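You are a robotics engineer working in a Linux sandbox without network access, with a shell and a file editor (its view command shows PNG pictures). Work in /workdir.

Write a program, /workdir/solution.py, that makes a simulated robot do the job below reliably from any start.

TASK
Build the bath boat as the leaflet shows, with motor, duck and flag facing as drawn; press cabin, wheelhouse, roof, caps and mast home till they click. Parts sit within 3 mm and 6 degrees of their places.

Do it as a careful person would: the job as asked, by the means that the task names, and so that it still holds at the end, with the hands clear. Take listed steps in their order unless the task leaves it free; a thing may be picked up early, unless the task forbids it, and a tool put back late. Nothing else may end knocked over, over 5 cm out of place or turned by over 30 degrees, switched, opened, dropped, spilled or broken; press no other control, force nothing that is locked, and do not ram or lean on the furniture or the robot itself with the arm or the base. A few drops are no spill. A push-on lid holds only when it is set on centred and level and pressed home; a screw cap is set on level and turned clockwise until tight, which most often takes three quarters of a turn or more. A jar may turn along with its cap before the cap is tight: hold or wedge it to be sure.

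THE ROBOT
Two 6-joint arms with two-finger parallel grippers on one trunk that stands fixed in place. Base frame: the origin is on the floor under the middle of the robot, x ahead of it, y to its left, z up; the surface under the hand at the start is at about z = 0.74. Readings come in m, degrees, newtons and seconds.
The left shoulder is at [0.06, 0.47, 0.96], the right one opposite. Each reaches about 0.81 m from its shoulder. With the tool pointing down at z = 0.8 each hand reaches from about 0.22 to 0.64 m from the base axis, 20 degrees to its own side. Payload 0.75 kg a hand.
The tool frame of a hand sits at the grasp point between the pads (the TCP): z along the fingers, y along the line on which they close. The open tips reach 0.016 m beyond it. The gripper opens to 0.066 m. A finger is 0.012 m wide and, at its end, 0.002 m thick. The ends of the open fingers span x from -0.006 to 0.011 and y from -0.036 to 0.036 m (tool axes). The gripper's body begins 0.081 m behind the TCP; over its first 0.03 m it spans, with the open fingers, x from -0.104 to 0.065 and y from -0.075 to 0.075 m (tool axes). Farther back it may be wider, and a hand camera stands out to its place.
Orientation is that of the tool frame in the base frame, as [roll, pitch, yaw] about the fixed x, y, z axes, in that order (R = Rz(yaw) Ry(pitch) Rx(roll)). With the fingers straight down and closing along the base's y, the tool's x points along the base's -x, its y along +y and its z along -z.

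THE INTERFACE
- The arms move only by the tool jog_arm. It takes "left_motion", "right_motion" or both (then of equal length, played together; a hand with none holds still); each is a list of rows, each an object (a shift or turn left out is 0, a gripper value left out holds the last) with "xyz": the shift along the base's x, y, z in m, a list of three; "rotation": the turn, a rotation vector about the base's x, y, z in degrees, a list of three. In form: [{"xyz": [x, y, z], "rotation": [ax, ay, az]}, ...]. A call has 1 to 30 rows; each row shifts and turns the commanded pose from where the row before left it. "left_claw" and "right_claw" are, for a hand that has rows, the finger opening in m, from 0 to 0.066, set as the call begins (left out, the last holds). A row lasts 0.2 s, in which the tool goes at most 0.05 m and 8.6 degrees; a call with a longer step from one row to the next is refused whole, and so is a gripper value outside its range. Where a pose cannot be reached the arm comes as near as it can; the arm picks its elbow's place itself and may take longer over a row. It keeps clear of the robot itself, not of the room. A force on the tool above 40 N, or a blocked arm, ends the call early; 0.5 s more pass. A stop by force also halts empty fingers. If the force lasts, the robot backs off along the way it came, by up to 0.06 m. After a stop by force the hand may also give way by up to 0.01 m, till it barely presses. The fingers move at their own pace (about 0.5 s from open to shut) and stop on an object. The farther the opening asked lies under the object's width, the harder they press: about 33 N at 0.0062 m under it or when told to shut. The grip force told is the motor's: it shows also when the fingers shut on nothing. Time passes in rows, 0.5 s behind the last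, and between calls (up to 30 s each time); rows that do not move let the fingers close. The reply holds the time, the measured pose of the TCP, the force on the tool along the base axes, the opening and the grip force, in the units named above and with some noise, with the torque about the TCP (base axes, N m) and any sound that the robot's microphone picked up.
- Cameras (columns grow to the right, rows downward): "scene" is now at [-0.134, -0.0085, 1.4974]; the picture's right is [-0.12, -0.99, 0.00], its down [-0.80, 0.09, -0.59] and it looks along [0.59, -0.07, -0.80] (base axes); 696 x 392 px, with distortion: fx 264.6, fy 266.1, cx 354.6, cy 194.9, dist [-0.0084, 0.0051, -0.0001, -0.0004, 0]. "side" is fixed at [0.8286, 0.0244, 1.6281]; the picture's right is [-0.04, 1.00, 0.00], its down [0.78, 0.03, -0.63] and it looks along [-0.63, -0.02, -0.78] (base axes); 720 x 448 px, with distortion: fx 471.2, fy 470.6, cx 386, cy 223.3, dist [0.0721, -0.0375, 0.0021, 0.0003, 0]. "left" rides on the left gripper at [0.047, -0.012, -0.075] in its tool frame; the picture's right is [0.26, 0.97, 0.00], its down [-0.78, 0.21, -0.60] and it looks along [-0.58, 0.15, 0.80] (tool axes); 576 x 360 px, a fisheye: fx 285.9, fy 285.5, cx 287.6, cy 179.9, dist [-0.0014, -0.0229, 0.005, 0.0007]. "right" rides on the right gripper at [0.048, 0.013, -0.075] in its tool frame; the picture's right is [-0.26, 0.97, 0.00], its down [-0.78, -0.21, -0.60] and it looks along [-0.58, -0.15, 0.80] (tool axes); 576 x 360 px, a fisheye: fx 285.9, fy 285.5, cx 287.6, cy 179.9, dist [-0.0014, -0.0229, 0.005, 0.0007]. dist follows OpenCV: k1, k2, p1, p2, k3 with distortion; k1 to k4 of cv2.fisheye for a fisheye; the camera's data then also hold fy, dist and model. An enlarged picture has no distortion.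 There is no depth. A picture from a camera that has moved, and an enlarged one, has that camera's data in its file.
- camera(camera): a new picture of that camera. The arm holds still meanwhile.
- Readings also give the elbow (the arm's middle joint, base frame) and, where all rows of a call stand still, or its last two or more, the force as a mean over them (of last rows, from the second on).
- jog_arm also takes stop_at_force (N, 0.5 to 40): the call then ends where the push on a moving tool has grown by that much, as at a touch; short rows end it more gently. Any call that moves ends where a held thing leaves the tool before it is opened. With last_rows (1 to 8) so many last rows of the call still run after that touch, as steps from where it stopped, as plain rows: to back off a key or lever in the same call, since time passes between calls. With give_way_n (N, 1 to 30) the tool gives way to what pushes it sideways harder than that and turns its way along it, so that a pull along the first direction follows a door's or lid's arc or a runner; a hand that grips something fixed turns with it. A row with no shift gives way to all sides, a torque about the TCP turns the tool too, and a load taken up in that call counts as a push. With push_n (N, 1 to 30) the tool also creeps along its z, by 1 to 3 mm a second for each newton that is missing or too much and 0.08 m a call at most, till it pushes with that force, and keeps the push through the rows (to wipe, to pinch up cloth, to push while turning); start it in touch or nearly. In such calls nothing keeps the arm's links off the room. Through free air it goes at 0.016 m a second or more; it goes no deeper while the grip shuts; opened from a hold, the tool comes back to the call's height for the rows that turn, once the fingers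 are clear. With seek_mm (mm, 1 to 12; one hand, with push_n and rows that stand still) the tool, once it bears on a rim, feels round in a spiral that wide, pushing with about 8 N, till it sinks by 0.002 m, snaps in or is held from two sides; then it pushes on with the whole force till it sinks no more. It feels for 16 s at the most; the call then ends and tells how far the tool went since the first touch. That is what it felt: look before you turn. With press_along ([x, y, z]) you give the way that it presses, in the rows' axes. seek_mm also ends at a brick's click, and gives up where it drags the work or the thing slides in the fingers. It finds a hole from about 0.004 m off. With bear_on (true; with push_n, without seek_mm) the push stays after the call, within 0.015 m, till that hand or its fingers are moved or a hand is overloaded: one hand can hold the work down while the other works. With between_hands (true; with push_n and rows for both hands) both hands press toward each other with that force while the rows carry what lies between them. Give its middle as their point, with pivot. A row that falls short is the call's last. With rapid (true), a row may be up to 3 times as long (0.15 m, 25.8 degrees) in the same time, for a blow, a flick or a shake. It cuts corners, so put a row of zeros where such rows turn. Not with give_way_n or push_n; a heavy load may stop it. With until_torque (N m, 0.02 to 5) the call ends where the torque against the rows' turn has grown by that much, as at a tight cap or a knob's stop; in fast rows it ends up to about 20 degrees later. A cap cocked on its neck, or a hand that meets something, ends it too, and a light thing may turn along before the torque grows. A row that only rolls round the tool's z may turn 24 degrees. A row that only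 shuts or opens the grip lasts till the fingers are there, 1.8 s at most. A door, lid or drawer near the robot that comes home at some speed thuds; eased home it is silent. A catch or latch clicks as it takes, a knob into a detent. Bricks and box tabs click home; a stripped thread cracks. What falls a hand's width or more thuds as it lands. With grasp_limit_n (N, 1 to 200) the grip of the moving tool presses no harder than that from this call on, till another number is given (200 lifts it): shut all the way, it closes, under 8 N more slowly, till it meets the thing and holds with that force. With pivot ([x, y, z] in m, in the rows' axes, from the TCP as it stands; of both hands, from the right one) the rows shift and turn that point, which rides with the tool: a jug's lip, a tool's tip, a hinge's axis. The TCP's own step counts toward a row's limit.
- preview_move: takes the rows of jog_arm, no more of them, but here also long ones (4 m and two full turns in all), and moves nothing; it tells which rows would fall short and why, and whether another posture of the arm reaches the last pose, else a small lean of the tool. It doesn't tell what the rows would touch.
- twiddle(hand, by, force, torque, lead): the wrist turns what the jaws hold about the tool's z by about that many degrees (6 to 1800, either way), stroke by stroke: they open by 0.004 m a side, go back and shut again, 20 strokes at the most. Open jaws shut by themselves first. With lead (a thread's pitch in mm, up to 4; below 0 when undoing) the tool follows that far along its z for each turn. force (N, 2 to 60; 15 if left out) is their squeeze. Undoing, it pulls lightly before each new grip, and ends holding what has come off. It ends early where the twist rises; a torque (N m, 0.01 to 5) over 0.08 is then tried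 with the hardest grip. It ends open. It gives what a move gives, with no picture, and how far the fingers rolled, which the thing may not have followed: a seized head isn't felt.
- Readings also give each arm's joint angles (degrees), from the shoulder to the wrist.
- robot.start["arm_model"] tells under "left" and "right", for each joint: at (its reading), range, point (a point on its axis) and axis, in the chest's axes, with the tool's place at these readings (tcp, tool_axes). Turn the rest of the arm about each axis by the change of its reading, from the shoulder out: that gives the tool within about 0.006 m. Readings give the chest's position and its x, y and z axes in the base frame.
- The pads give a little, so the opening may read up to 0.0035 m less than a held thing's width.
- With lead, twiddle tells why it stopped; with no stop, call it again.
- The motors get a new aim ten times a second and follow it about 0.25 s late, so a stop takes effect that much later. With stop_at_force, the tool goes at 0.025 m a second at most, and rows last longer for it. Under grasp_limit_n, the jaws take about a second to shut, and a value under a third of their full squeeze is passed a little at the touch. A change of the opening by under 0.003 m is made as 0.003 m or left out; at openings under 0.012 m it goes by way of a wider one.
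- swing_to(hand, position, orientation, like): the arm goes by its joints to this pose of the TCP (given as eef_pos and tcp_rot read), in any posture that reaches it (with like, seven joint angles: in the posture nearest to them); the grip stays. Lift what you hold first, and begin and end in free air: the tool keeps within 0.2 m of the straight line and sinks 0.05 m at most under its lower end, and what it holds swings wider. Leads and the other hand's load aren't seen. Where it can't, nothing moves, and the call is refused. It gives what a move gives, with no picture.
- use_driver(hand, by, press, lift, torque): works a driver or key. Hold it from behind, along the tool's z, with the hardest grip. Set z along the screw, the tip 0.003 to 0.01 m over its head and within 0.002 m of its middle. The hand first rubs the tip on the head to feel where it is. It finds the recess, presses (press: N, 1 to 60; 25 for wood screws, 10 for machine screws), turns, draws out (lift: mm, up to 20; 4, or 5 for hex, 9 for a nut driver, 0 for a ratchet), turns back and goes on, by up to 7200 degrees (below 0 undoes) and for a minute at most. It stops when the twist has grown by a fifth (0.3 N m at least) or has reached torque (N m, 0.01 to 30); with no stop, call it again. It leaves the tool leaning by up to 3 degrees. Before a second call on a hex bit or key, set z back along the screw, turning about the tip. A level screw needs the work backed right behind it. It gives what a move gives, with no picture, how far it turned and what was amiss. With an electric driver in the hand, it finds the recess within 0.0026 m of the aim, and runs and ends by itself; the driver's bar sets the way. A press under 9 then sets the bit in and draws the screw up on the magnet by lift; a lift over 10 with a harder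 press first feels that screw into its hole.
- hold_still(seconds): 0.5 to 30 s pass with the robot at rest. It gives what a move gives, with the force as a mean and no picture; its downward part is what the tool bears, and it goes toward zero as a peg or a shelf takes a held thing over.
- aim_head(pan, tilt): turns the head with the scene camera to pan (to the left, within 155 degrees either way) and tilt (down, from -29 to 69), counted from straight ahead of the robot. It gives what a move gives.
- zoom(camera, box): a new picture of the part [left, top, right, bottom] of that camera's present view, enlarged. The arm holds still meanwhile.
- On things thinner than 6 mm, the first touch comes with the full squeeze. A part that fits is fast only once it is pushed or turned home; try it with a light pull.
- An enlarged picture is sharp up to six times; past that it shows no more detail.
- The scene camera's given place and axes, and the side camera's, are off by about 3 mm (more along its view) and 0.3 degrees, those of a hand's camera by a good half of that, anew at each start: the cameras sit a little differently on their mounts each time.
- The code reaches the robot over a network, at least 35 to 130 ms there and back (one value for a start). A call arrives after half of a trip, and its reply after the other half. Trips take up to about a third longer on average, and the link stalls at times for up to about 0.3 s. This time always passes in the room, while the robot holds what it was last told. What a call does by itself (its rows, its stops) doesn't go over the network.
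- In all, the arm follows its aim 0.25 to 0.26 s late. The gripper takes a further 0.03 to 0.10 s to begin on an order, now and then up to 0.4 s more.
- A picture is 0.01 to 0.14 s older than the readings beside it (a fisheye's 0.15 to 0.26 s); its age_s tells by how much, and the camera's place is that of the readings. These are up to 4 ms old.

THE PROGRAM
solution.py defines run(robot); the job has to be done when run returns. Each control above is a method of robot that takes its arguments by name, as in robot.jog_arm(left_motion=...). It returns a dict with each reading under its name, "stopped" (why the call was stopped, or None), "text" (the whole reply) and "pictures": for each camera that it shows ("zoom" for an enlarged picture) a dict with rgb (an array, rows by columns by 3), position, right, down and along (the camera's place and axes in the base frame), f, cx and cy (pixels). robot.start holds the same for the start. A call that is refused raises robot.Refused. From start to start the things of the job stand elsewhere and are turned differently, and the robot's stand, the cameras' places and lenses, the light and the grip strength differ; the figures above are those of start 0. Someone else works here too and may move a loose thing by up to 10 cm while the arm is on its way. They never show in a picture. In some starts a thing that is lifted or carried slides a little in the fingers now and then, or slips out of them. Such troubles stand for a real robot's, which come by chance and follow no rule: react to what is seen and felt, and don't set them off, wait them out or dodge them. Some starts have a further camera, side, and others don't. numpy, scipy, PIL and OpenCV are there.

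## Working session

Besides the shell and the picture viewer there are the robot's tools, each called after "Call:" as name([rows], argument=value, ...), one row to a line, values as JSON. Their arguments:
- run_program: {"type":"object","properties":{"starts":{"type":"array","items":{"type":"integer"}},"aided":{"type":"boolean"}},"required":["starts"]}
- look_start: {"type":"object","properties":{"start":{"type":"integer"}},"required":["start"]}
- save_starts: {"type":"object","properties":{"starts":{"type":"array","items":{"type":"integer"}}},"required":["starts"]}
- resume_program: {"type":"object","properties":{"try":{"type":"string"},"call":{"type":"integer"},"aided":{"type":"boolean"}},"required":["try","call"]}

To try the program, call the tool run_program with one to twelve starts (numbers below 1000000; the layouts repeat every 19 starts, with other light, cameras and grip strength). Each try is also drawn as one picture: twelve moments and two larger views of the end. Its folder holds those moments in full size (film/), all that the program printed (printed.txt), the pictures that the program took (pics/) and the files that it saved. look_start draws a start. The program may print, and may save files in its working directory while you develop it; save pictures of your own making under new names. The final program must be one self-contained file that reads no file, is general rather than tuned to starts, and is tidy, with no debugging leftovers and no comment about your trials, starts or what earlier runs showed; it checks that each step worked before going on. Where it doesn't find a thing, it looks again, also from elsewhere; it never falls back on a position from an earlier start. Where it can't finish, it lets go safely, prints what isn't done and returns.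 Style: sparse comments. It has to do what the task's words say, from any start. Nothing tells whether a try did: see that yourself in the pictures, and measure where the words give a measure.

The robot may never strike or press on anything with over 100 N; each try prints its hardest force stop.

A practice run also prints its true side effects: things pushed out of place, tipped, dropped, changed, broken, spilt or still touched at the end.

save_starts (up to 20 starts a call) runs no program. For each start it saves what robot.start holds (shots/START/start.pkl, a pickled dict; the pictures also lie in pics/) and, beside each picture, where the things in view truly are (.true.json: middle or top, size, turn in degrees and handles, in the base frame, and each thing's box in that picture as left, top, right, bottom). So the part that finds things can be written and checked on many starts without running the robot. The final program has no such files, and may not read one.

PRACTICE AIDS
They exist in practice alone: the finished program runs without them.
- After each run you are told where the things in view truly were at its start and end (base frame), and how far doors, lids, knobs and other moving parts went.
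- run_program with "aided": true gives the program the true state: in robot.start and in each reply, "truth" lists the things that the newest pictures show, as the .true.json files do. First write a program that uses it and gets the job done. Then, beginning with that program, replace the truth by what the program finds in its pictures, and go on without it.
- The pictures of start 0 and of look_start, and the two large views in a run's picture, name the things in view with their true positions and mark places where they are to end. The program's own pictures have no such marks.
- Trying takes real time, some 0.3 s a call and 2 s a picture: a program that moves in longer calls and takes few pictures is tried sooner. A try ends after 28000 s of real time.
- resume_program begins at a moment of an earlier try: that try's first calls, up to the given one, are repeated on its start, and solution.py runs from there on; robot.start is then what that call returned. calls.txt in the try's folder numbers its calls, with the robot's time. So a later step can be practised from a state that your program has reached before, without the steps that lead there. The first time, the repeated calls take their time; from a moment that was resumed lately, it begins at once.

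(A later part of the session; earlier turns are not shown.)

```bash
cd /workdir; cp sol_050.py solution.py; for s in 20 21 22 23 24 25 26 27; do echo "=== $s"; grep -E "DROP|SEARCH BOAT|boat search|TROUBLE|STEP|NOPLAN|LOSE|LETGO" runs/052_start$s/log.txt | cut -c1-190 | awk '{k=$0; sub(/^\[[0-9]+\] /,"",k); if (k!=p) print; p=k}' | head -70; done
```

```text
=== 20
[80] STEP 0 motor call 80
[165] DROP plan [2, 4, 5, 12, 13]
[182] STEP 1 ballast call 182
[253] STEP 2 paddle wheel call 253
[279] FORCED DROP paddle wheel [-0.7, -0.2, 28.3]
[281] TROUBLE forced drop
[284] LOSE paddle wheel
[300] NOPLAN paddle wheel
[304] TROUBLE no way to take the paddle wheel to its place
[304] NOPLAN paddle wheel
[306] TROUBLE no way to take the paddle wheel to its place
[344] STEP 3 cabin call 344
[382] STEP 4 deck call 382
[403] FORCED DROP deck [4.5, -5.8, 68.4]
[405] TROUBLE forced drop
[408] LOSE deck
[461] STEP 5 duck call 461
[483] FORCED DROP duck [10.5, -4.6, 36.1]
[485] TROUBLE forced drop
[488] LOSE duck
[504] SEARCH BOAT duck
[518]   boat search duck True [0.344, -0.047, 0.824] tilt 1 cpu 12 true [([0.344, -0.047, 0.824], 0), ([0.344, -0.047, 0.824], 0)]
[562] STEP 6 wheelhouse call 562
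[633] STEP 7 roof call 633
[687] STEP 8 funnel call 687
[729] STEP 9 funnel call 729
[772] STEP 10 cap call 772
[817] STEP 11 cap call 817
[862] STEP 12 life ring call 862
[891] FORCED DROP life ring [-4.3, -5.2, 19.5]
[893] TROUBLE forced drop
[896] LOSE life ring
[912] SEARCH BOAT life ring
[928]   boat search life ring True [0.322, -0.117, 0.784] tilt 142 cpu 5 true [([0.322, -0.118, 0.785], 39), ([0.322, -0.118, 0.785], 39)]
[928] NOPLAN life ring
[931] TROUBLE no way to take the life ring to its place
[931] NOPLAN life ring
[933] TROUBLE no way to take the life ring to its place
[933] NOPLAN life ring
[936] TROUBLE no way to take the life ring to its place
[936] NOPLAN life ring
[938] TROUBLE no way to take the life ring to its place
[938] NOPLAN life ring
[942] TROUBLE no way to take the life ring to its place
[942] NOPLAN life ring
[944] TROUBLE no way to take the life ring to its place
[944] NOPLAN life ring
[946] TROUBLE no way to take the life ring to its place
[946] NOPLAN life ring
[948] TROUBLE no way to take the life ring to its place
[948] NOPLAN life ring
[950] TROUBLE no way to take the life ring to its place
[950] TROUBLE the life ring is not in place (no way to take the life ring to its place)
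=== 21
[90] STEP 0 motor call 90
[114] DROP plan [0, 2, 6, 11, 13]
[121] FORCED DROP motor [-4.8, -1.4, 20.2]
[123] TROUBLE forced drop
[126] LOSE motor
[145] SEARCH BOAT motor
[161]   boat search motor True [0.356, 0.006, 0.778] tilt 47 cpu 8 true [([0.357, 0.004, 0.776], 50), ([0.357, 0.004, 0.776], 50)]
[234] STEP 1 ballast call 234
[276] STEP 2 paddle wheel call 276
[304] FORCED DROP paddle wheel [-0.8, 0.1, 22.3]
[306] TROUBLE forced drop
[309] LOSE paddle wheel
[328] NOPLAN paddle wheel
[331] TROUBLE no way to take the paddle wheel to its place
[373] STEP 3 cabin call 373
[480] TROUBLE the cabin is not square in its seat
[507] STEP 4 deck call 507
[549] STEP 5 duck call 549
[590] STEP 6 wheelhouse call 590
[596] LOSE wheelhouse
[596] TROUBLE the wheelhouse is not where it was
[668] FORCED DROP wheelhouse [-5.5, -3.7, 30.9]
[670] TROUBLE forced drop
[673] LOSE wheelhouse
[692] SEARCH BOAT wheelhouse
[708]   boat search wheelhouse True [0.309, -0.025, 0.827] tilt 0 cpu 8 true [([0.309, -0.024, 0.826], 0), ([0.309, -0.024, 0.826], 0)]
[735] STEP 7 roof call 735
[787] STEP 8 funnel call 787
[831] STEP 9 funnel call 831
[882] STEP 10 cap call 882
[923] STEP 11 cap call 923
[941] FORCED DROP cap [3.6, 11.0, 22.1]
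[943] TROUBLE forced drop
[946] LOSE cap
[1027] TROUBLE the cap is not in place (forced drop)
=== 22
[88] STEP 0 motor call 88
[144] DROP plan [0, 1, 8, 9, 13]
[151] FORCED DROP motor [3.0, -0.3, 22.1]
[153] TROUBLE forced drop
[156] LOSE motor
[175] SEARCH BOAT motor
[191]   boat search motor True [0.284, 0.029, 0.779] tilt 56 cpu 7 true [([0.283, 0.032, 0.777], 54), ([0.283, 0.032, 0.777], 54)]
[258] STEP 1 ballast call 258
[278] FORCED DROP ballast [4.8, -9.7, 43.8]
[280] TROUBLE forced drop
[283] LOSE ballast
[314] TROUBLE the ballast is not where it was
[333] SEARCH BOAT ballast
[347]   boat search ballast True [0.284, -0.019, 0.774] tilt 57 cpu 6 true [([0.285, -0.014, 0.777], 57), ([0.285, -0.014, 0.777], 57)]
[392] STEP 2 paddle wheel call 392
[433] STEP 3 cabin call 433
[536] STEP 4 deck call 536
[575] STEP 5 duck call 575
[619] STEP 6 wheelhouse call 619
[666] STEP 7 roof call 666
[714] STEP 8 funnel call 714
[737] FORCED DROP funnel [-0.5, 1.1, 53.0]
[739] TROUBLE forced drop
[742] LOSE funnel
[807] TROUBLE the funnel does not go in
[900] TROUBLE the funnel is not square in its seat
[930] TROUBLE the funnel does not go in
[997] TROUBLE the funnel has slid in the fingers
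[1030] STEP 9 funnel call 1030
[1049] SEARCH BOAT funnel
[1063]   boat search funnel False [0.275, 0.034, 0.946] tilt 3 cpu 9 true [([0.295, 0.063, 0.858], 0), ([0.294, 0.063, 0.822], 0)]
[1105] TROUBLE the funnel is not in sight
[1124] SEARCH BOAT funnel
[1140]   boat search funnel False [0.275, 0.034, 0.946] tilt 3 cpu 8 true [([0.295, 0.063, 0.858], 0), ([0.294, 0.063, 0.822], 0)]
[1180] TROUBLE the funnel is not in sight
[1199] SEARCH BOAT funnel
[1215]   boat search funnel False [0.276, 0.034, 0.946] tilt 3 cpu 9 true [([0.295, 0.063, 0.858], 0), ([0.294, 0.063, 0.822], 0)]
[1254] TROUBLE the funnel is not in sight
[1273] SEARCH BOAT funnel
[1287]   boat search funnel False [0.276, 0.034, 0.946] tilt 3 cpu 8 true [([0.295, 0.063, 0.858], 0), ([0.294, 0.063, 0.822], 0)]
[1326] TROUBLE the funnel is not in sight
[1345] SEARCH BOAT funnel
[1358]   boat search funnel False [0.276, 0.034, 0.946] tilt 3 cpu 10 true [([0.295, 0.063, 0.858], 0), ([0.294, 0.063, 0.822], 0)]
[1397] TROUBLE the funnel is not in sight
[1416] SEARCH BOAT funnel
[1432]   boat search funnel False [0.276, 0.035, 0.946] tilt 3 cpu 9 true [([0.295, 0.063, 0.858], 0), ([0.294, 0.063, 0.822], 0)]
[1473] TROUBLE the funnel is not in sight
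[1492] SEARCH BOAT funnel
[1506]   boat search funnel False [0.276, 0.035, 0.946] tilt 3 cpu 8 true [([0.295, 0.063, 0.858], 0), ([0.294, 0.063, 0.822], 0)]
[1547] TROUBLE the funnel is not in sight
[1566] SEARCH BOAT funnel
[1580]   boat search funnel False [0.276, 0.035, 0.946] tilt 3 cpu 9 true [([0.295, 0.063, 0.858], 0), ([0.294, 0.063, 0.822], 0)]
[1622] TROUBLE the funnel is not in sight
[1641] SEARCH BOAT funnel
[1657]   boat search funnel False [0.276, 0.035, 0.946] tilt 3 cpu 9 true [([0.295, 0.063, 0.858], 0), ([0.294, 0.063, 0.822], 0)]
[1695] TROUBLE the funnel is not in sight
[1714] SEARCH BOAT funnel
[1730]   boat search funnel False [0.276, 0.035, 0.946] tilt 3 cpu 9 true [([0.295, 0.063, 0.858], 0), ([0.294, 0.063, 0.822], 0)]
[1770] TROUBLE the funnel is not in sight
[1770] TROUBLE the funnel is not in place (the funnel is not in sight)
=== 23
[86] STEP 0 motor call 86
[108] DROP plan [0, 1, 6, 9, 10]
[109] FORCED DROP motor [5.7, -5.9, 49.2]
[111] TROUBLE forced drop
[114] LOSE motor
[133] SEARCH BOAT motor
[149]   boat search motor True [0.293, 0.002, 0.782] tilt 57 cpu 9 true [([0.286, 0.006, 0.782], 56), ([0.286, 0.006, 0.782], 56)]
[149] NOPLAN motor
[154] TROUBLE no way to take the motor to its place
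[154] NOPLAN motor
[156] TROUBLE no way to take the motor to its place
[156] NOPLAN motor
[161] TROUBLE no way to take the motor to its place
[161] NOPLAN motor
[166] TROUBLE no way to take the motor to its place
[166] NOPLAN motor
[168] TROUBLE no way to take the motor to its place
[168] NOPLAN motor
[173] TROUBLE no way to take the motor to its place
[254] STEP 1 ballast call 254
[275] FORCED DROP ballast [-0.7, -12.9, 46.2]
[277] TROUBLE forced drop
[280] LOSE ballast
[302] TROUBLE the ballast is not where it was
[376] TROUBLE the fingers missed the ballast
[400] TROUBLE out of reach
[435] TROUBLE the fingers missed the ballast
[459] TROUBLE out of reach
[487] LOSE ballast
[487] TROUBLE the ballast is not where it was
[550] LOSE ballast
[550] TROUBLE the ballast is not where it was
[613] LOSE ballast
[613] TROUBLE the ballast is not where it was
[613] TROUBLE the ballast is not in place (the ballast is not where it was)
=== 24
[93] STEP 0 motor call 93
[180] DROP plan [0, 2, 6, 7, 12]
[181] FORCED DROP motor [-3.4, -4.5, 42.5]
[183] TROUBLE forced drop
[186] LOSE motor
[205] SEARCH BOAT motor
[221]   boat search motor True [0.316, 0.029, 0.782] tilt 90 cpu 9 true [([0.318, 0.028, 0.782], 90), ([0.318, 0.028, 0.782], 90)]
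[329] STEP 1 ballast call 329
[369] STEP 2 paddle wheel call 369
[391] FORCED DROP paddle wheel [-2.7, -1.7, 49.4]
[393] TROUBLE forced drop
[396] LOSE paddle wheel
[415] NOPLAN paddle wheel
[418] TROUBLE no way to take the paddle wheel to its place
[418] NOPLAN paddle wheel
[420] TROUBLE no way to take the paddle wheel to its place
[420] NOPLAN paddle wheel
[422] TROUBLE no way to take the paddle wheel to its place
[465] STEP 3 cabin call 465
[520] STEP 4 deck call 520
[563] STEP 5 duck call 563
[666] STEP 6 wheelhouse call 666
[720] FORCED DROP wheelhouse [-0.4, 0.2, 34.3]
[722] TROUBLE forced drop
[725] LOSE wheelhouse
[747] TROUBLE the wheelhouse is not where it was
[766] SEARCH BOAT wheelhouse
[780]   boat search wheelhouse True [0.332, -0.028, 0.828] tilt 1 cpu 8 true [([0.334, -0.03, 0.826], 0), ([0.334, -0.03, 0.826], 0)]
[808] STEP 7 roof call 808
[828] FORCED DROP roof [-9.9, 3.3, 23.7]
[830] TROUBLE forced drop
[833] LOSE roof
[852] SEARCH BOAT roof
[868]   boat search roof True [0.324, 0.106, 0.807] tilt 13 cpu 7 true [([0.416, 0.114, 0.007], 0), ([0.416, 0.114, 0.007], 0)]
[891] TROUBLE the fingers missed the roof
[1039] TROUBLE the roof is not in place (the fingers missed the roof)
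=== 25
[85] STEP 0 motor call 85
[167] DROP plan [0, 4, 5, 10, 11]
[171] FORCED DROP motor [4.7, -6.3, 28.5]
[173] TROUBLE forced drop
[176] LOSE motor
[188] SEARCH BOAT motor
[204]   boat search motor True [0.29, 0.031, 0.777] tilt 40 cpu 7 true [([0.289, 0.03, 0.776], 41), ([0.289, 0.03, 0.776], 41)]
[274] STEP 1 ballast call 274
[314] STEP 2 paddle wheel call 314
[355] STEP 3 cabin call 355
[395] STEP 4 deck call 395
[413] TROUBLE stopped in row 13 (left hand): the held thing left the tool; the commanded pose is now the measured one
[416] LOSE deck
[479] FORCED DROP deck [-0.6, 0.2, 82.7]
[481] TROUBLE forced drop
[484] LOSE deck
[565] STEP 5 duck call 565
[590] FORCED DROP duck [-3.0, -8.8, 35.5]
[592] TROUBLE forced drop
[595] LOSE duck
[607] SEARCH BOAT duck
[621]   boat search duck True [0.299, -0.071, 0.786] tilt 121 cpu 12 true [([0.3, -0.071, 0.783], 134), ([0.3, -0.071, 0.783], 134)]
[621] NOPLAN duck
[626] TROUBLE no way to take the duck to its place
[737] STEP 6 wheelhouse call 737
[776] TROUBLE the wheelhouse has turned the duck
[777] LETGO
[791] STEP 5 duck call 791
[877] STEP 7 roof call 877
[924] STEP 8 funnel call 924
[974] STEP 9 funnel call 974
[1013] STEP 10 cap call 1013
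[1055] STEP 11 cap call 1055
[1078] FORCED DROP cap [3.9, -8.5, 19.2]
[1080] TROUBLE forced drop
[1083] LOSE cap
[1095] SEARCH BOAT cap
[1108]   boat search cap False [0.293, 0.008, 0.937] tilt 6 cpu 9 true [([0.297, -0.003, 0.816], 90), ([0.279, 0.045, 0.847], 0)]
[1146] TROUBLE the cap is not in sight
[1158] SEARCH BOAT cap
[1172]   boat search cap False [0.293, 0.008, 0.937] tilt 6 cpu 9 true [([0.297, -0.003, 0.816], 90), ([0.279, 0.045, 0.847], 0)]
[1212] TROUBLE the cap is not in sight
[1224] SEARCH BOAT cap
[1240]   boat search cap False [0.293, 0.008, 0.937] tilt 6 cpu 10 true [([0.297, -0.003, 0.816], 90), ([0.279, 0.045, 0.847], 0)]
[1282] TROUBLE the cap is not in sight
[1294] SEARCH BOAT cap
[1310]   boat search cap False [0.293, 0.008, 0.937] tilt 6 cpu 9 true [([0.297, -0.003, 0.816], 90), ([0.279, 0.045, 0.847], 0)]
[1352] TROUBLE the cap is not in sight
[1364] SEARCH BOAT cap
[1377]   boat search cap False [0.293, 0.008, 0.937] tilt 6 cpu 10 true [([0.297, -0.003, 0.816], 90), ([0.279, 0.045, 0.847], 0)]
[1419] TROUBLE the cap is not in sight
[1431] SEARCH BOAT cap
[1447]   boat search cap False [0.293, 0.008, 0.937] tilt 6 cpu 10 true [([0.297, -0.003, 0.816], 90), ([0.279, 0.045, 0.847], 0)]
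[1486] TROUBLE the cap is not in sight
[1498] SEARCH BOAT cap
[1514]   boat search cap False [0.293, 0.008, 0.937] tilt 6 cpu 10 true [([0.297, -0.003, 0.816], 90), ([0.279, 0.045, 0.847], 0)]
[1553] TROUBLE the cap is not in sight
[1565] SEARCH BOAT cap
[1578]   boat search cap False [0.293, 0.008, 0.937] tilt 6 cpu 9 true [([0.297, -0.003, 0.816], 90), ([0.279, 0.045, 0.847], 0)]
[1617] TROUBLE the cap is not in sight
[1629] SEARCH BOAT cap
[1642]   boat search cap False [0.293, 0.008, 0.937] tilt 6 cpu 9 true [([0.297, -0.003, 0.816], 90), ([0.279, 0.045, 0.847], 0)]
[1682] TROUBLE the cap is not in sight
[1682] TROUBLE the cap is not in place (the cap is not in sight)
=== 26
[84] STEP 0 motor call 84
[168] DROP plan [1, 3, 6, 8, 11]
[186] STEP 1 ballast call 186
[208] FORCED DROP ballast [-0.0, -7.3, 42.6]
[210] TROUBLE forced drop
[213] LOSE ballast
[225] SEARCH BOAT ballast
[241]   boat search ballast True [0.31, -0.009, 0.78] tilt 129 cpu 6 true [([0.306, -0.004, 0.778], 59), ([0.306, -0.004, 0.778], 59)]
[288] STEP 2 paddle wheel call 288
[327] STEP 3 cabin call 327
[351] FORCED DROP cabin [-0.6, 1.0, 10.6]
[353] TROUBLE forced drop
[356] LOSE cabin
[368] SEARCH BOAT cabin
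[382]   boat search cabin True [0.295, 0.006, 0.813] tilt 0 cpu 7 true [([0.291, 0.012, 0.811], 0), ([0.291, 0.012, 0.811], 0)]
[426] STEP 4 deck call 426
[502] STEP 5 duck call 502
[542] STEP 6 wheelhouse call 542
[599] FORCED DROP wheelhouse [-0.9, -0.0, 34.8]
[601] TROUBLE forced drop
[604] LOSE wheelhouse
[616] SEARCH BOAT wheelhouse
[629]   boat search wheelhouse True [0.313, -0.025, 0.826] tilt 0 cpu 8 true [([0.309, -0.02, 0.826], 0), ([0.309, -0.02, 0.826], 0)]
[654] STEP 7 roof call 654
[706] STEP 8 funnel call 706
[733] FORCED DROP funnel [-3.6, -3.0, 47.7]
[735] TROUBLE forced drop
[738] LOSE funnel
[791] STEP 9 funnel call 791
[803] NOPLAN funnel
[806] TROUBLE no way to take the funnel to its place
[806] NOPLAN funnel
[808] TROUBLE no way to take the funnel to its place
[808] NOPLAN funnel
[812] TROUBLE no way to take the funnel to its place
[812] NOPLAN funnel
[814] TROUBLE no way to take the funnel to its place
[814] NOPLAN funnel
[815] TROUBLE no way to take the funnel to its place
[815] NOPLAN funnel
[818] TROUBLE no way to take the funnel to its place
[818] NOPLAN funnel
[822] TROUBLE no way to take the funnel to its place
[822] NOPLAN funnel
[823] TROUBLE no way to take the funnel to its place
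[823] NOPLAN funnel
[824] TROUBLE no way to take the funnel to its place
[824] NOPLAN funnel
[825] TROUBLE no way to take the funnel to its place
[825] TROUBLE the funnel is not in place (no way to take the funnel to its place)
=== 27
[87] STEP 0 motor call 87
[143] DROP plan [3, 5, 6, 7, 9]
[162] STEP 1 ballast call 162
[199] STEP 2 paddle wheel call 199
[241] STEP 3 cabin call 241
[295] FORCED DROP cabin [5.0, 1.3, 35.5]
[297] TROUBLE forced drop
[300] LOSE cabin
[320] TROUBLE the cabin is not where it was
[393] TROUBLE the fingers missed the cabin
[453] STEP 4 deck call 453
[491] STEP 5 duck call 491
[535] STEP 6 wheelhouse call 535
[556] FORCED DROP wheelhouse [1.4, -2.2, 33.8]
[558] TROUBLE forced drop
[561] LOSE wheelhouse
[573] SEARCH BOAT wheelhouse
[589]   boat search wheelhouse True [0.3, -0.019, 0.826] tilt 0 cpu 8 true [([0.303, -0.014, 0.826], 0), ([0.303, -0.014, 0.826], 0)]
[589] NOPLAN wheelhouse
[594] TROUBLE no way to take the wheelhouse to its place
[619] STEP 7 roof call 619
[639] FORCED DROP roof [14.1, 5.4, 31.5]
[641] TROUBLE forced drop
[644] LOSE roof
[656] NOPLAN roof
[659] LOSE roof
[659] TROUBLE the roof is not where it was
[834] TROUBLE the roof does not find its seat
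[985] STEP 8 funnel call 985
[1034] STEP 9 funnel call 1034
[1056] FORCED DROP funnel [-6.5, 2.8, 52.7]
[1058] TROUBLE forced drop
[1061] LOSE funnel
[1073] SEARCH BOAT funnel
[1089]   boat search funnel False [0.299, 0.021, 0.95] tilt 2 cpu 8 true []
[1130] TROUBLE the funnel is not in sight
[1142] SEARCH BOAT funnel
[1158]   boat search funnel False [0.299, 0.021, 0.95] tilt 2 cpu 8 true [([0.319, 0.061, 0.822], 0), ([0.064, 0.075, 0.158], 180)]
[1200] TROUBLE the funnel is not in sight
[1212] SEARCH BOAT funnel
[1225]   boat search funnel False [0.299, 0.021, 0.95] tilt 2 cpu 8 true [([0.319, 0.061, 0.822], 0), ([0.064, 0.075, 0.158], 180)]
[1266] TROUBLE the funnel is not in sight
[1278] SEARCH BOAT funnel
[1294]   boat search funnel False [0.299, 0.021, 0.95] tilt 2 cpu 9 true [([0.319, 0.061, 0.822], 0), ([0.064, 0.075, 0.158], 180)]
[1334] TROUBLE the funnel is not in sight
[1346] SEARCH BOAT funnel
[1362]   boat search funnel False [0.299, 0.021, 0.95] tilt 2 cpu 9 true []
[1402] TROUBLE the funnel is not in sight
[1414] SEARCH BOAT funnel
[1428]   boat search funnel False [0.299, 0.021, 0.95] tilt 2 cpu 8 true [([0.319, 0.061, 0.822], 0), ([0.064, 0.075, 0.158], 180)]
[1469] TROUBLE the funnel is not in sight
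[1481] SEARCH BOAT funnel
[1495]   boat search funnel False [0.299, 0.021, 0.95] tilt 2 cpu 8 true [([0.319, 0.061, 0.822], 0), ([0.064, 0.075, 0.158], 180)]
[1535] TROUBLE the funnel is not in sight
[1547] SEARCH BOAT funnel
[1563]   boat search funnel False [0.299, 0.021, 0.95] tilt 2 cpu 8 true [([0.319, 0.061, 0.822], 0), ([0.064, 0.075, 0.158], 180)]
[1603] TROUBLE the funnel is not in sight
[1615] SEARCH BOAT funnel
[1631]   boat search funnel False [0.299, 0.021, 0.95] tilt 2 cpu 8 true [([0.319, 0.061, 0.822], 0), ([0.064, 0.075, 0.158], 180)]
[1673] TROUBLE the funnel is not in sight
[1673] TROUBLE the funnel is not in place (the funnel is not in sight)
```

```bash
cd /workdir; cat src/m_plan.py
```

```text
# ---------------------------------------------------------------- planning

PINCH = 3.8 * MM
EXTRA_MOVE = 2.5


@functools.lru_cache(None)
def surface(shape, spacing):
    """Points all over a shape, about so many mm apart."""
    points = []
    for a, b, c, d in shape.points[shape.quads]:
        u, v = (np.linspace(0, 1, int(max(norm(p), norm(q)) / (spacing * MM)) + 2)[:, None]
                for p, q in ((b - a, c - d), (d - a, c - b)))
        points.append(((a + u * (b - a)) + v[:, None] * ((d + u * (c - d)) - (a + u * (b - a)))).reshape(-1, 3))
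    points = np.vstack(points)
    return points[np.unique(np.round(points / (0.8 * spacing * MM)), axis=0, return_index=True)[1]]


def finger_points(spacing, z0, z1):
    P = surface(FINGERS[1], spacing)
    P = P[(P[:, 2] > z0 * MM) & (P[:, 2] < z1 * MM)]
    return np.vstack([P, P * [1, -1, 1]]), np.repeat([EY, -EY], len(P), 0)


def placed(T, P, shifts=0):
    """Points of the tool's frame for many tool poses."""
    return (P + shifts) @ T[:, :3, :3].transpose(0, 2, 1) + T[:, None, :3, 3]


TIPS, SHANKS = finger_points(3, -6, 17), finger_points(7, -82, -6)


def housing_points(side):
    return np.vstack([surface(shape, 16) for shape in (*HOUSING, LENS[side])])


class Relief:
    """The height of everything that stands on the table, on a millimetre grid. care scales all margins."""
    CORNER = np.array([0.0, -0.8])

    def __init__(self, bodies):
        self.care, self.maps = 1.0, {0: np.full((1600, 850), TABLE, np.float32)}
        quads = np.vstack([apply(T, s.points)[s.quads[s.normals @ T[2, :3] > -0.05]] for s, T in bodies])
        corners = np.round((quads[..., :2] - self.CORNER) / MM * 16).astype(np.int32)
        tops = quads[..., 2].max(1)
        for i in np.argsort(tops):
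            cv2.fillConvexPoly(self.maps[0], corners[i], tops[i], shift=4)

    def grown(self, mm):
        if mm not in self.maps:
            side = 2 * int(0.7 * mm) + 1
            disc = cv2.getStructuringElement(cv2.MORPH_CROSS, (2 * mm + 2 - side,) * 2)
            self.maps[mm] = cv2.dilate(cv2.dilate(self.maps[0], np.ones((side, side))), disc)
        return self.maps[mm]

    def cells(self, P):
        x, y = ((P[..., k] - self.CORNER[k]) / MM + 0.5 for k in (0, 1))
        return y.astype(int).clip(0, 1599) * 850 + x.astype(int).clip(0, 849)

    def clearance(self, P, *margins):
        """How high each set of points stays over the relief when that is grown sideways by each margin."""
        cells = self.cells(P)
        return [(P[..., 2] - self.grown(int(mm * self.care)).take(cells)).min(-1) for mm in margins]

    def flat_round(self):
        """For each cell, how far level ground reaches on all sides."""
        height = self.maps[0]
        flat = (self.grown(1) - height < 0.002) & (height < BOARD_TOP + 0.002)
        return cv2.distanceTransform(flat.astype(np.uint8), cv2.DIST_L2, 3) * MM


class Grasps:
    """All the ways to pinch a kind of part in which the hand stays clear of it: tool poses in the part's frame."""

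    def __init__(self, kind):
        rows = []
        for grip, flip, a, depth in itertools.product(kind.grips, (1, -1), range(0, 360, 10), (12.5, 9.5)):
            y = flip * grip.axis
            z = rot(grip.axis * a * DEG) @ (-EZ if abs(y[2]) < 0.5 else -rz(math.atan2(grip.point[1], grip.point[0]))[:, 0])
            R = np.c_[np.cross(y, z), y, z]
            beak_hidden = (1 - R[0, 0]) / 2 * (kind is DUCK)
            rows.append((pose(grip.point - R @ [PINCH, 0, depth * MM], R), grip.width, grip.builds,
                         grip.cost + 0.25 * (depth > 11) + 1.5 * beak_hidden, depth * MM))
        T, width, builds, cost, depth = (np.array(column) for column in zip(*rows))
        play = np.minimum(0.005, (0.066 - width) / 2)
        ok = np.array([self.clear(kind, *row) for row in zip(T, width, play)])
        self.T, self.width, self.builds, self.cost, self.depth, self.play = (
            column[ok] for column in (T, width, builds, cost, depth, play))

    def with_one_more(self, like, T):
        more = copy.copy(self)
        for name, column in vars(self).items():
            setattr(more, name, np.concatenate([column, [T if name == "T" else column[like]]]))
        return more

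    @staticmethod
    def clear(kind, T, width, play):
        x, y, z = apply(inv(T), surface(kind.shape, 2.5)).T / MM
        near = (z < 17) & (np.abs(y) > width / MM / 2 + 0.4)
        x0, x1, inner, outer = (np.interp(z[near], FINGER[:, 0], FINGER[:, k]) for k in range(1, 5))
        out = np.abs(y[near]) - width / MM / 2
        touches = (x[near] > x0 - 1) & (x[near] < x1 + 1) & (out > inner + 0.4 + 1.6 * (kind is HULL))
        return z.min() > -60 and not np.any(touches & (out < outer + play / MM + 1))


grasps_of = functools.lru_cache(None)(Grasps)


def beyond(value, start, scale):
    return np.maximum((value - start) / scale, 0) ** 2


def posture_cost(tool, T):
    q, kin = tool.joints_for(T), tool.kin
    bend = q[:, 2] - kin.crook + min(0, tool.offsets[2])
    pitch = q[:, 4] + min(0, tool.offsets[4])
    ok = np.all((q > kin.low + 7 * DEG) & (q < kin.high - 7 * DEG), 1) & (np.abs(q[:, 0]) < 120 * DEG)
    ok &= (bend > 22 * DEG) & (pitch > 15 * DEG) & (np.abs(q[:, 3]) < 150 * DEG)
    cost = (0.8 * beyond(bend, 45 * DEG, -23 * DEG) + 0.6 * beyond(pitch, 35 * DEG, -15 * DEG)
            + 0.3 * beyond(np.abs(q[:, 3]), 0, 90 * DEG) + 0.2 * beyond(np.abs(q[:, 5]), 90 * DEG, 90 * DEG))
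    return np.where(ok, cost, np.inf)


def room_cost(relief, side, T, width, play):
    """Infinite where the hand would touch something, else the more the tighter it is."""
    wide = (width / 2 + play)[:, None, None]
    tips = np.concatenate([placed(T, TIPS[0], TIPS[1] * w) for w in (wide, width[:, None, None] / 2)], 1)
    tips = relief.clearance(tips, 2, 4, 9)
    shanks = relief.clearance(placed(T, SHANKS[0], SHANKS[1] * wide), 4, 7, 13)
    housing = relief.clearance(placed(T, housing_points(side)), 10, 15, 24)
    tight = [(a < least) | (b < 2 * least) | (c < over) for a, b, c, least, over in
             zip(tips, shanks, housing, (0.0008, 0.001, 0.002), (0.005, 0.009, 0.016))]
    return np.where(tight[0], np.inf, 1.5 * tight[1] + 0.3 * tight[2])


def grasp_costs(arm, grasps, poses, relief, lift=0.03, seated=False, wanted=True):
    """What it costs an arm to hold a part at each of these poses with each grasp."""
    poses = np.array(poses)
    lean = np.arccos(-(poses[:, 2, :3] @ grasps.T[:, :3, 2].T).clip(-1, 1))
    slope = np.arcsin(np.abs(poses[:, 2, :3] @ grasps.T[:, :3, 1].T).clip(0, 1))
    i, j = np.nonzero((lean < 62 * DEG) & (slope < 28 * DEG) & wanted & (grasps.builds | (not seated)))
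    T = poses[i] @ grasps.T[j]
    cost = np.maximum(posture_cost(arm.tool, T), posture_cost(arm.tool, pose(lift * EZ) @ T))
    cost += (5 if seated else 1) * beyond(lean[i, j], 0, 45 * DEG) + beyond(slope[i, j], 0, 20 * DEG) + grasps.cost[j]
    open_ones = np.flatnonzero(np.isfinite(cost))
    for k in np.array_split(open_ones, len(open_ones) // 300 + 1):
        cost[k] += room_cost(relief, arm.side, T[k], grasps.width[j[k]], grasps.play[j[k]])
    table = np.full(lean.shape, np.inf)
    table[i, j] = cost
    return table


class Move:
    def __init__(self, arm, grasps, index, goal, final, cost):
        self.arm, self.index, self.goal, self.final, self.cost = arm, index, goal, final, cost
        self.grasp, self.width = grasps.T[index], grasps.width[index]
        self.opening = self.width + 2 * grasps.play[index]
        self.pinch = np.array([PINCH, 0, grasps.depth[index]])


def plan(arms, kind, start, goals, relief, stops=(), entry=0.0, seated=False, goal_costs=0.0, hold=None, shunned=()):
    """The first move on the cheapest way from the start to one of the goals, maybe by way of stops, or None.

    hold: the move whose grasp is already made. shunned: moves that went wrong."""
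    grasps = grasps_of(kind)
    if hold:
        actual = inv(hold.arm.held.local)
        slid = gap(actual, grasps.T[hold.index])[:3]
        grasps = grasps.with_one_more(hold.index, shifted(actual, unit(slid) * min(norm(slid), 0.003)))
    n = len(grasps.T)

    def costs(poses, wanted=True, **more):
        wanted = np.broadcast_to(wanted, n * len(arms)).reshape(-1, n)
        return np.hstack([grasp_costs(arm, grasps, poses, relief, wanted=w, **more) for arm, w in zip(arms, wanted)])

    if hold:
        first = np.where(np.arange(n * len(arms)) == n * arms.index(hold.arm) + n - 1, 0, np.inf)
    else:
        first = costs([start])[0]
    if np.isinf(first).all():
        return None
    alike = np.zeros((len(arms), n))
    for move in shunned:
        alike[arms.index(move.arm)] += 1.5 * ((grasps.T[:, :3, :3] * move.grasp[:3, :3]).sum((1, 2)) > 2.6)
    last = costs(goals, True if len(stops) else np.isfinite(first), lift=entry + 0.02, seated=seated)
    tables, places = [last + np.reshape(goal_costs, (-1, 1)) + alike.ravel()], [goals]
    if len(stops):
        between = costs(stops)
        for _ in range(2):
            tables.append(between + (between + tables[-1].min(0)).min(1)[:, None] + EXTRA_MOVE)
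            places.append(stops)
    totals = [table + first + (0 if hold else alike.ravel()) for table in tables]
    k = int(np.argmin([total.min() for total in totals]))
    i, j = np.unravel_index(totals[k].argmin(), totals[k].shape)
    if np.isinf(totals[k][i, j]):
        return None
    move = Move(arms[j // n], grasps, j % n, places[k][i], k == 0, totals[k][i, j])
    move.index = hold.index if hold else move.index
    return move


def levelled(kind, down):
    """The nearest direction that points down when a part lies flat."""
    ways = [EZ, -EZ] + ([unit(down * [1, 1, 0])] if kind.rolls else [EX, -EX, EY, -EY])
    return max(ways, key=lambda way: way @ down)


def resting(shape, down, yaw, spot):
    R = rz(yaw) @ align(down, -EZ)
    return pose([*(spot - R @ shape.middle)[:2], spot[2] - (shape.convex @ R[2]).min()], R)


def free_spots(arms, relief, inside, radius, count=4):
    """Level, open places on the table for setting a part down, some for each arm."""
    P = np.dstack(np.meshgrid(np.arange(0.24, 0.6, 0.01), np.arange(-0.6, 0.6, 0.01), [0.0])).reshape(-1, 3)
    P = P[inside(P)]
    cells = relief.cells(P)
    P[:, 2] = relief.maps[0].take(cells)
    low = relief.maps[0] < BOARD_TOP + 0.003
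    room = cv2.distanceTransform(low.astype(np.uint8), cv2.DIST_L2, 3).take(cells) * MM
    level_enough = relief.flat_round().take(cells) > radius + 0.008
    spots = []
    for arm in arms:
        reach = np.linalg.norm((P - arm.kin.shoulder)[:, :2], axis=1)
        cost = beyond(room - radius, 0.07, -0.035) + beyond(reach, 0.42, 0.08) + beyond(reach, 0.34, -0.08)
        cost[~level_enough | (reach > 0.62)] = np.inf
        for _ in range(count):
            if np.isfinite(cost).any():
                spots.append(P[cost.argmin()])
                cost[np.linalg.norm(P - spots[-1], axis=1) < 0.06] = np.inf
    return spots


def on_hull(seat):
    mate = next((s for s in STEPS if s.kind is seat.mate), None)
    return on_hull(mate) @ seat.local if mate else seat.local


def footprints(poses):
    """Points just over the table under the hull, for many poses of it."""
    P = surface(HULL.shape, 8)
    return placed(poses, P[P[:, 2] < 0.014] * [1, 1, 0] + 0.004 * EZ)


def slides(hull, relief):
    """Poses nearer to the arms that the hull can be slid to in a straight line, and how much nearer each is."""
    feet = footprints(hull[None])[0]
    feet = feet[relief.clearance(feet[:, None], 4)[0] > 0]
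    ways = np.array([np.arange(0.01, 0.15, 0.01)[:, None] * rz(a * DEG)[:, 0] for a in range(0, 360, 15)])
    ways = ways[np.minimum.accumulate(relief.clearance(feet + ways[:, :, None], 4)[0], axis=1) > 0]
    home = np.array([0.37, 0, TABLE]) - hull[:3, 3]
    gains = norm(home) - np.linalg.norm(home - ways, axis=1)
    return [shifted(hull, way) for way in ways[gains > 0.03]], gains[gains > 0.03]


def berths(arms, hull, parts, relief, inside):
    """Poses of the hull on the bare table, with what it costs to build there, best first."""
    grid = itertools.product(np.arange(0.27, 0.46, 0.015), np.arange(-0.12, 0.121, 0.015), range(0, 360, 15))
    poses = np.array([hull] + [pose([x, y, TABLE], rz(a * DEG)) for x, y, a in grid])
    near, fair, wide, within = np.hstack([[*relief.clearance(outline, 8, 20, 35), inside(outline).all(1)]
                                          for outline in map(footprints, np.array_split(poses, 20))]) > 0
    cost = np.where(near & within, 1.5 * ~fair + 0.7 * ~wide, np.inf)
    cost[0] = min(cost[0], 2.2)
    for seat in STEPS:
        part = next(T for kind, T in parts if kind is seat.kind)
        shoulder = min((arm.kin.shoulder for arm in arms), key=lambda p: norm(p - part[:3, 3]))
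        wrist = (poses @ on_hull(seat))[:, :3, 3] + (seat.entry + 0.03 + arms[0].kin.hand) * EZ
        cost += beyond(np.linalg.norm(wrist - shoulder, axis=1), 0.545, 0.04) + beyond(wrist[:, 0], 0.29, -0.05)
    cost[1:] += EXTRA_MOVE
    best = np.argsort(cost)[:60]
    best = best[np.isfinite(cost[best])]
    return poses[best], cost[best], best == 0
```

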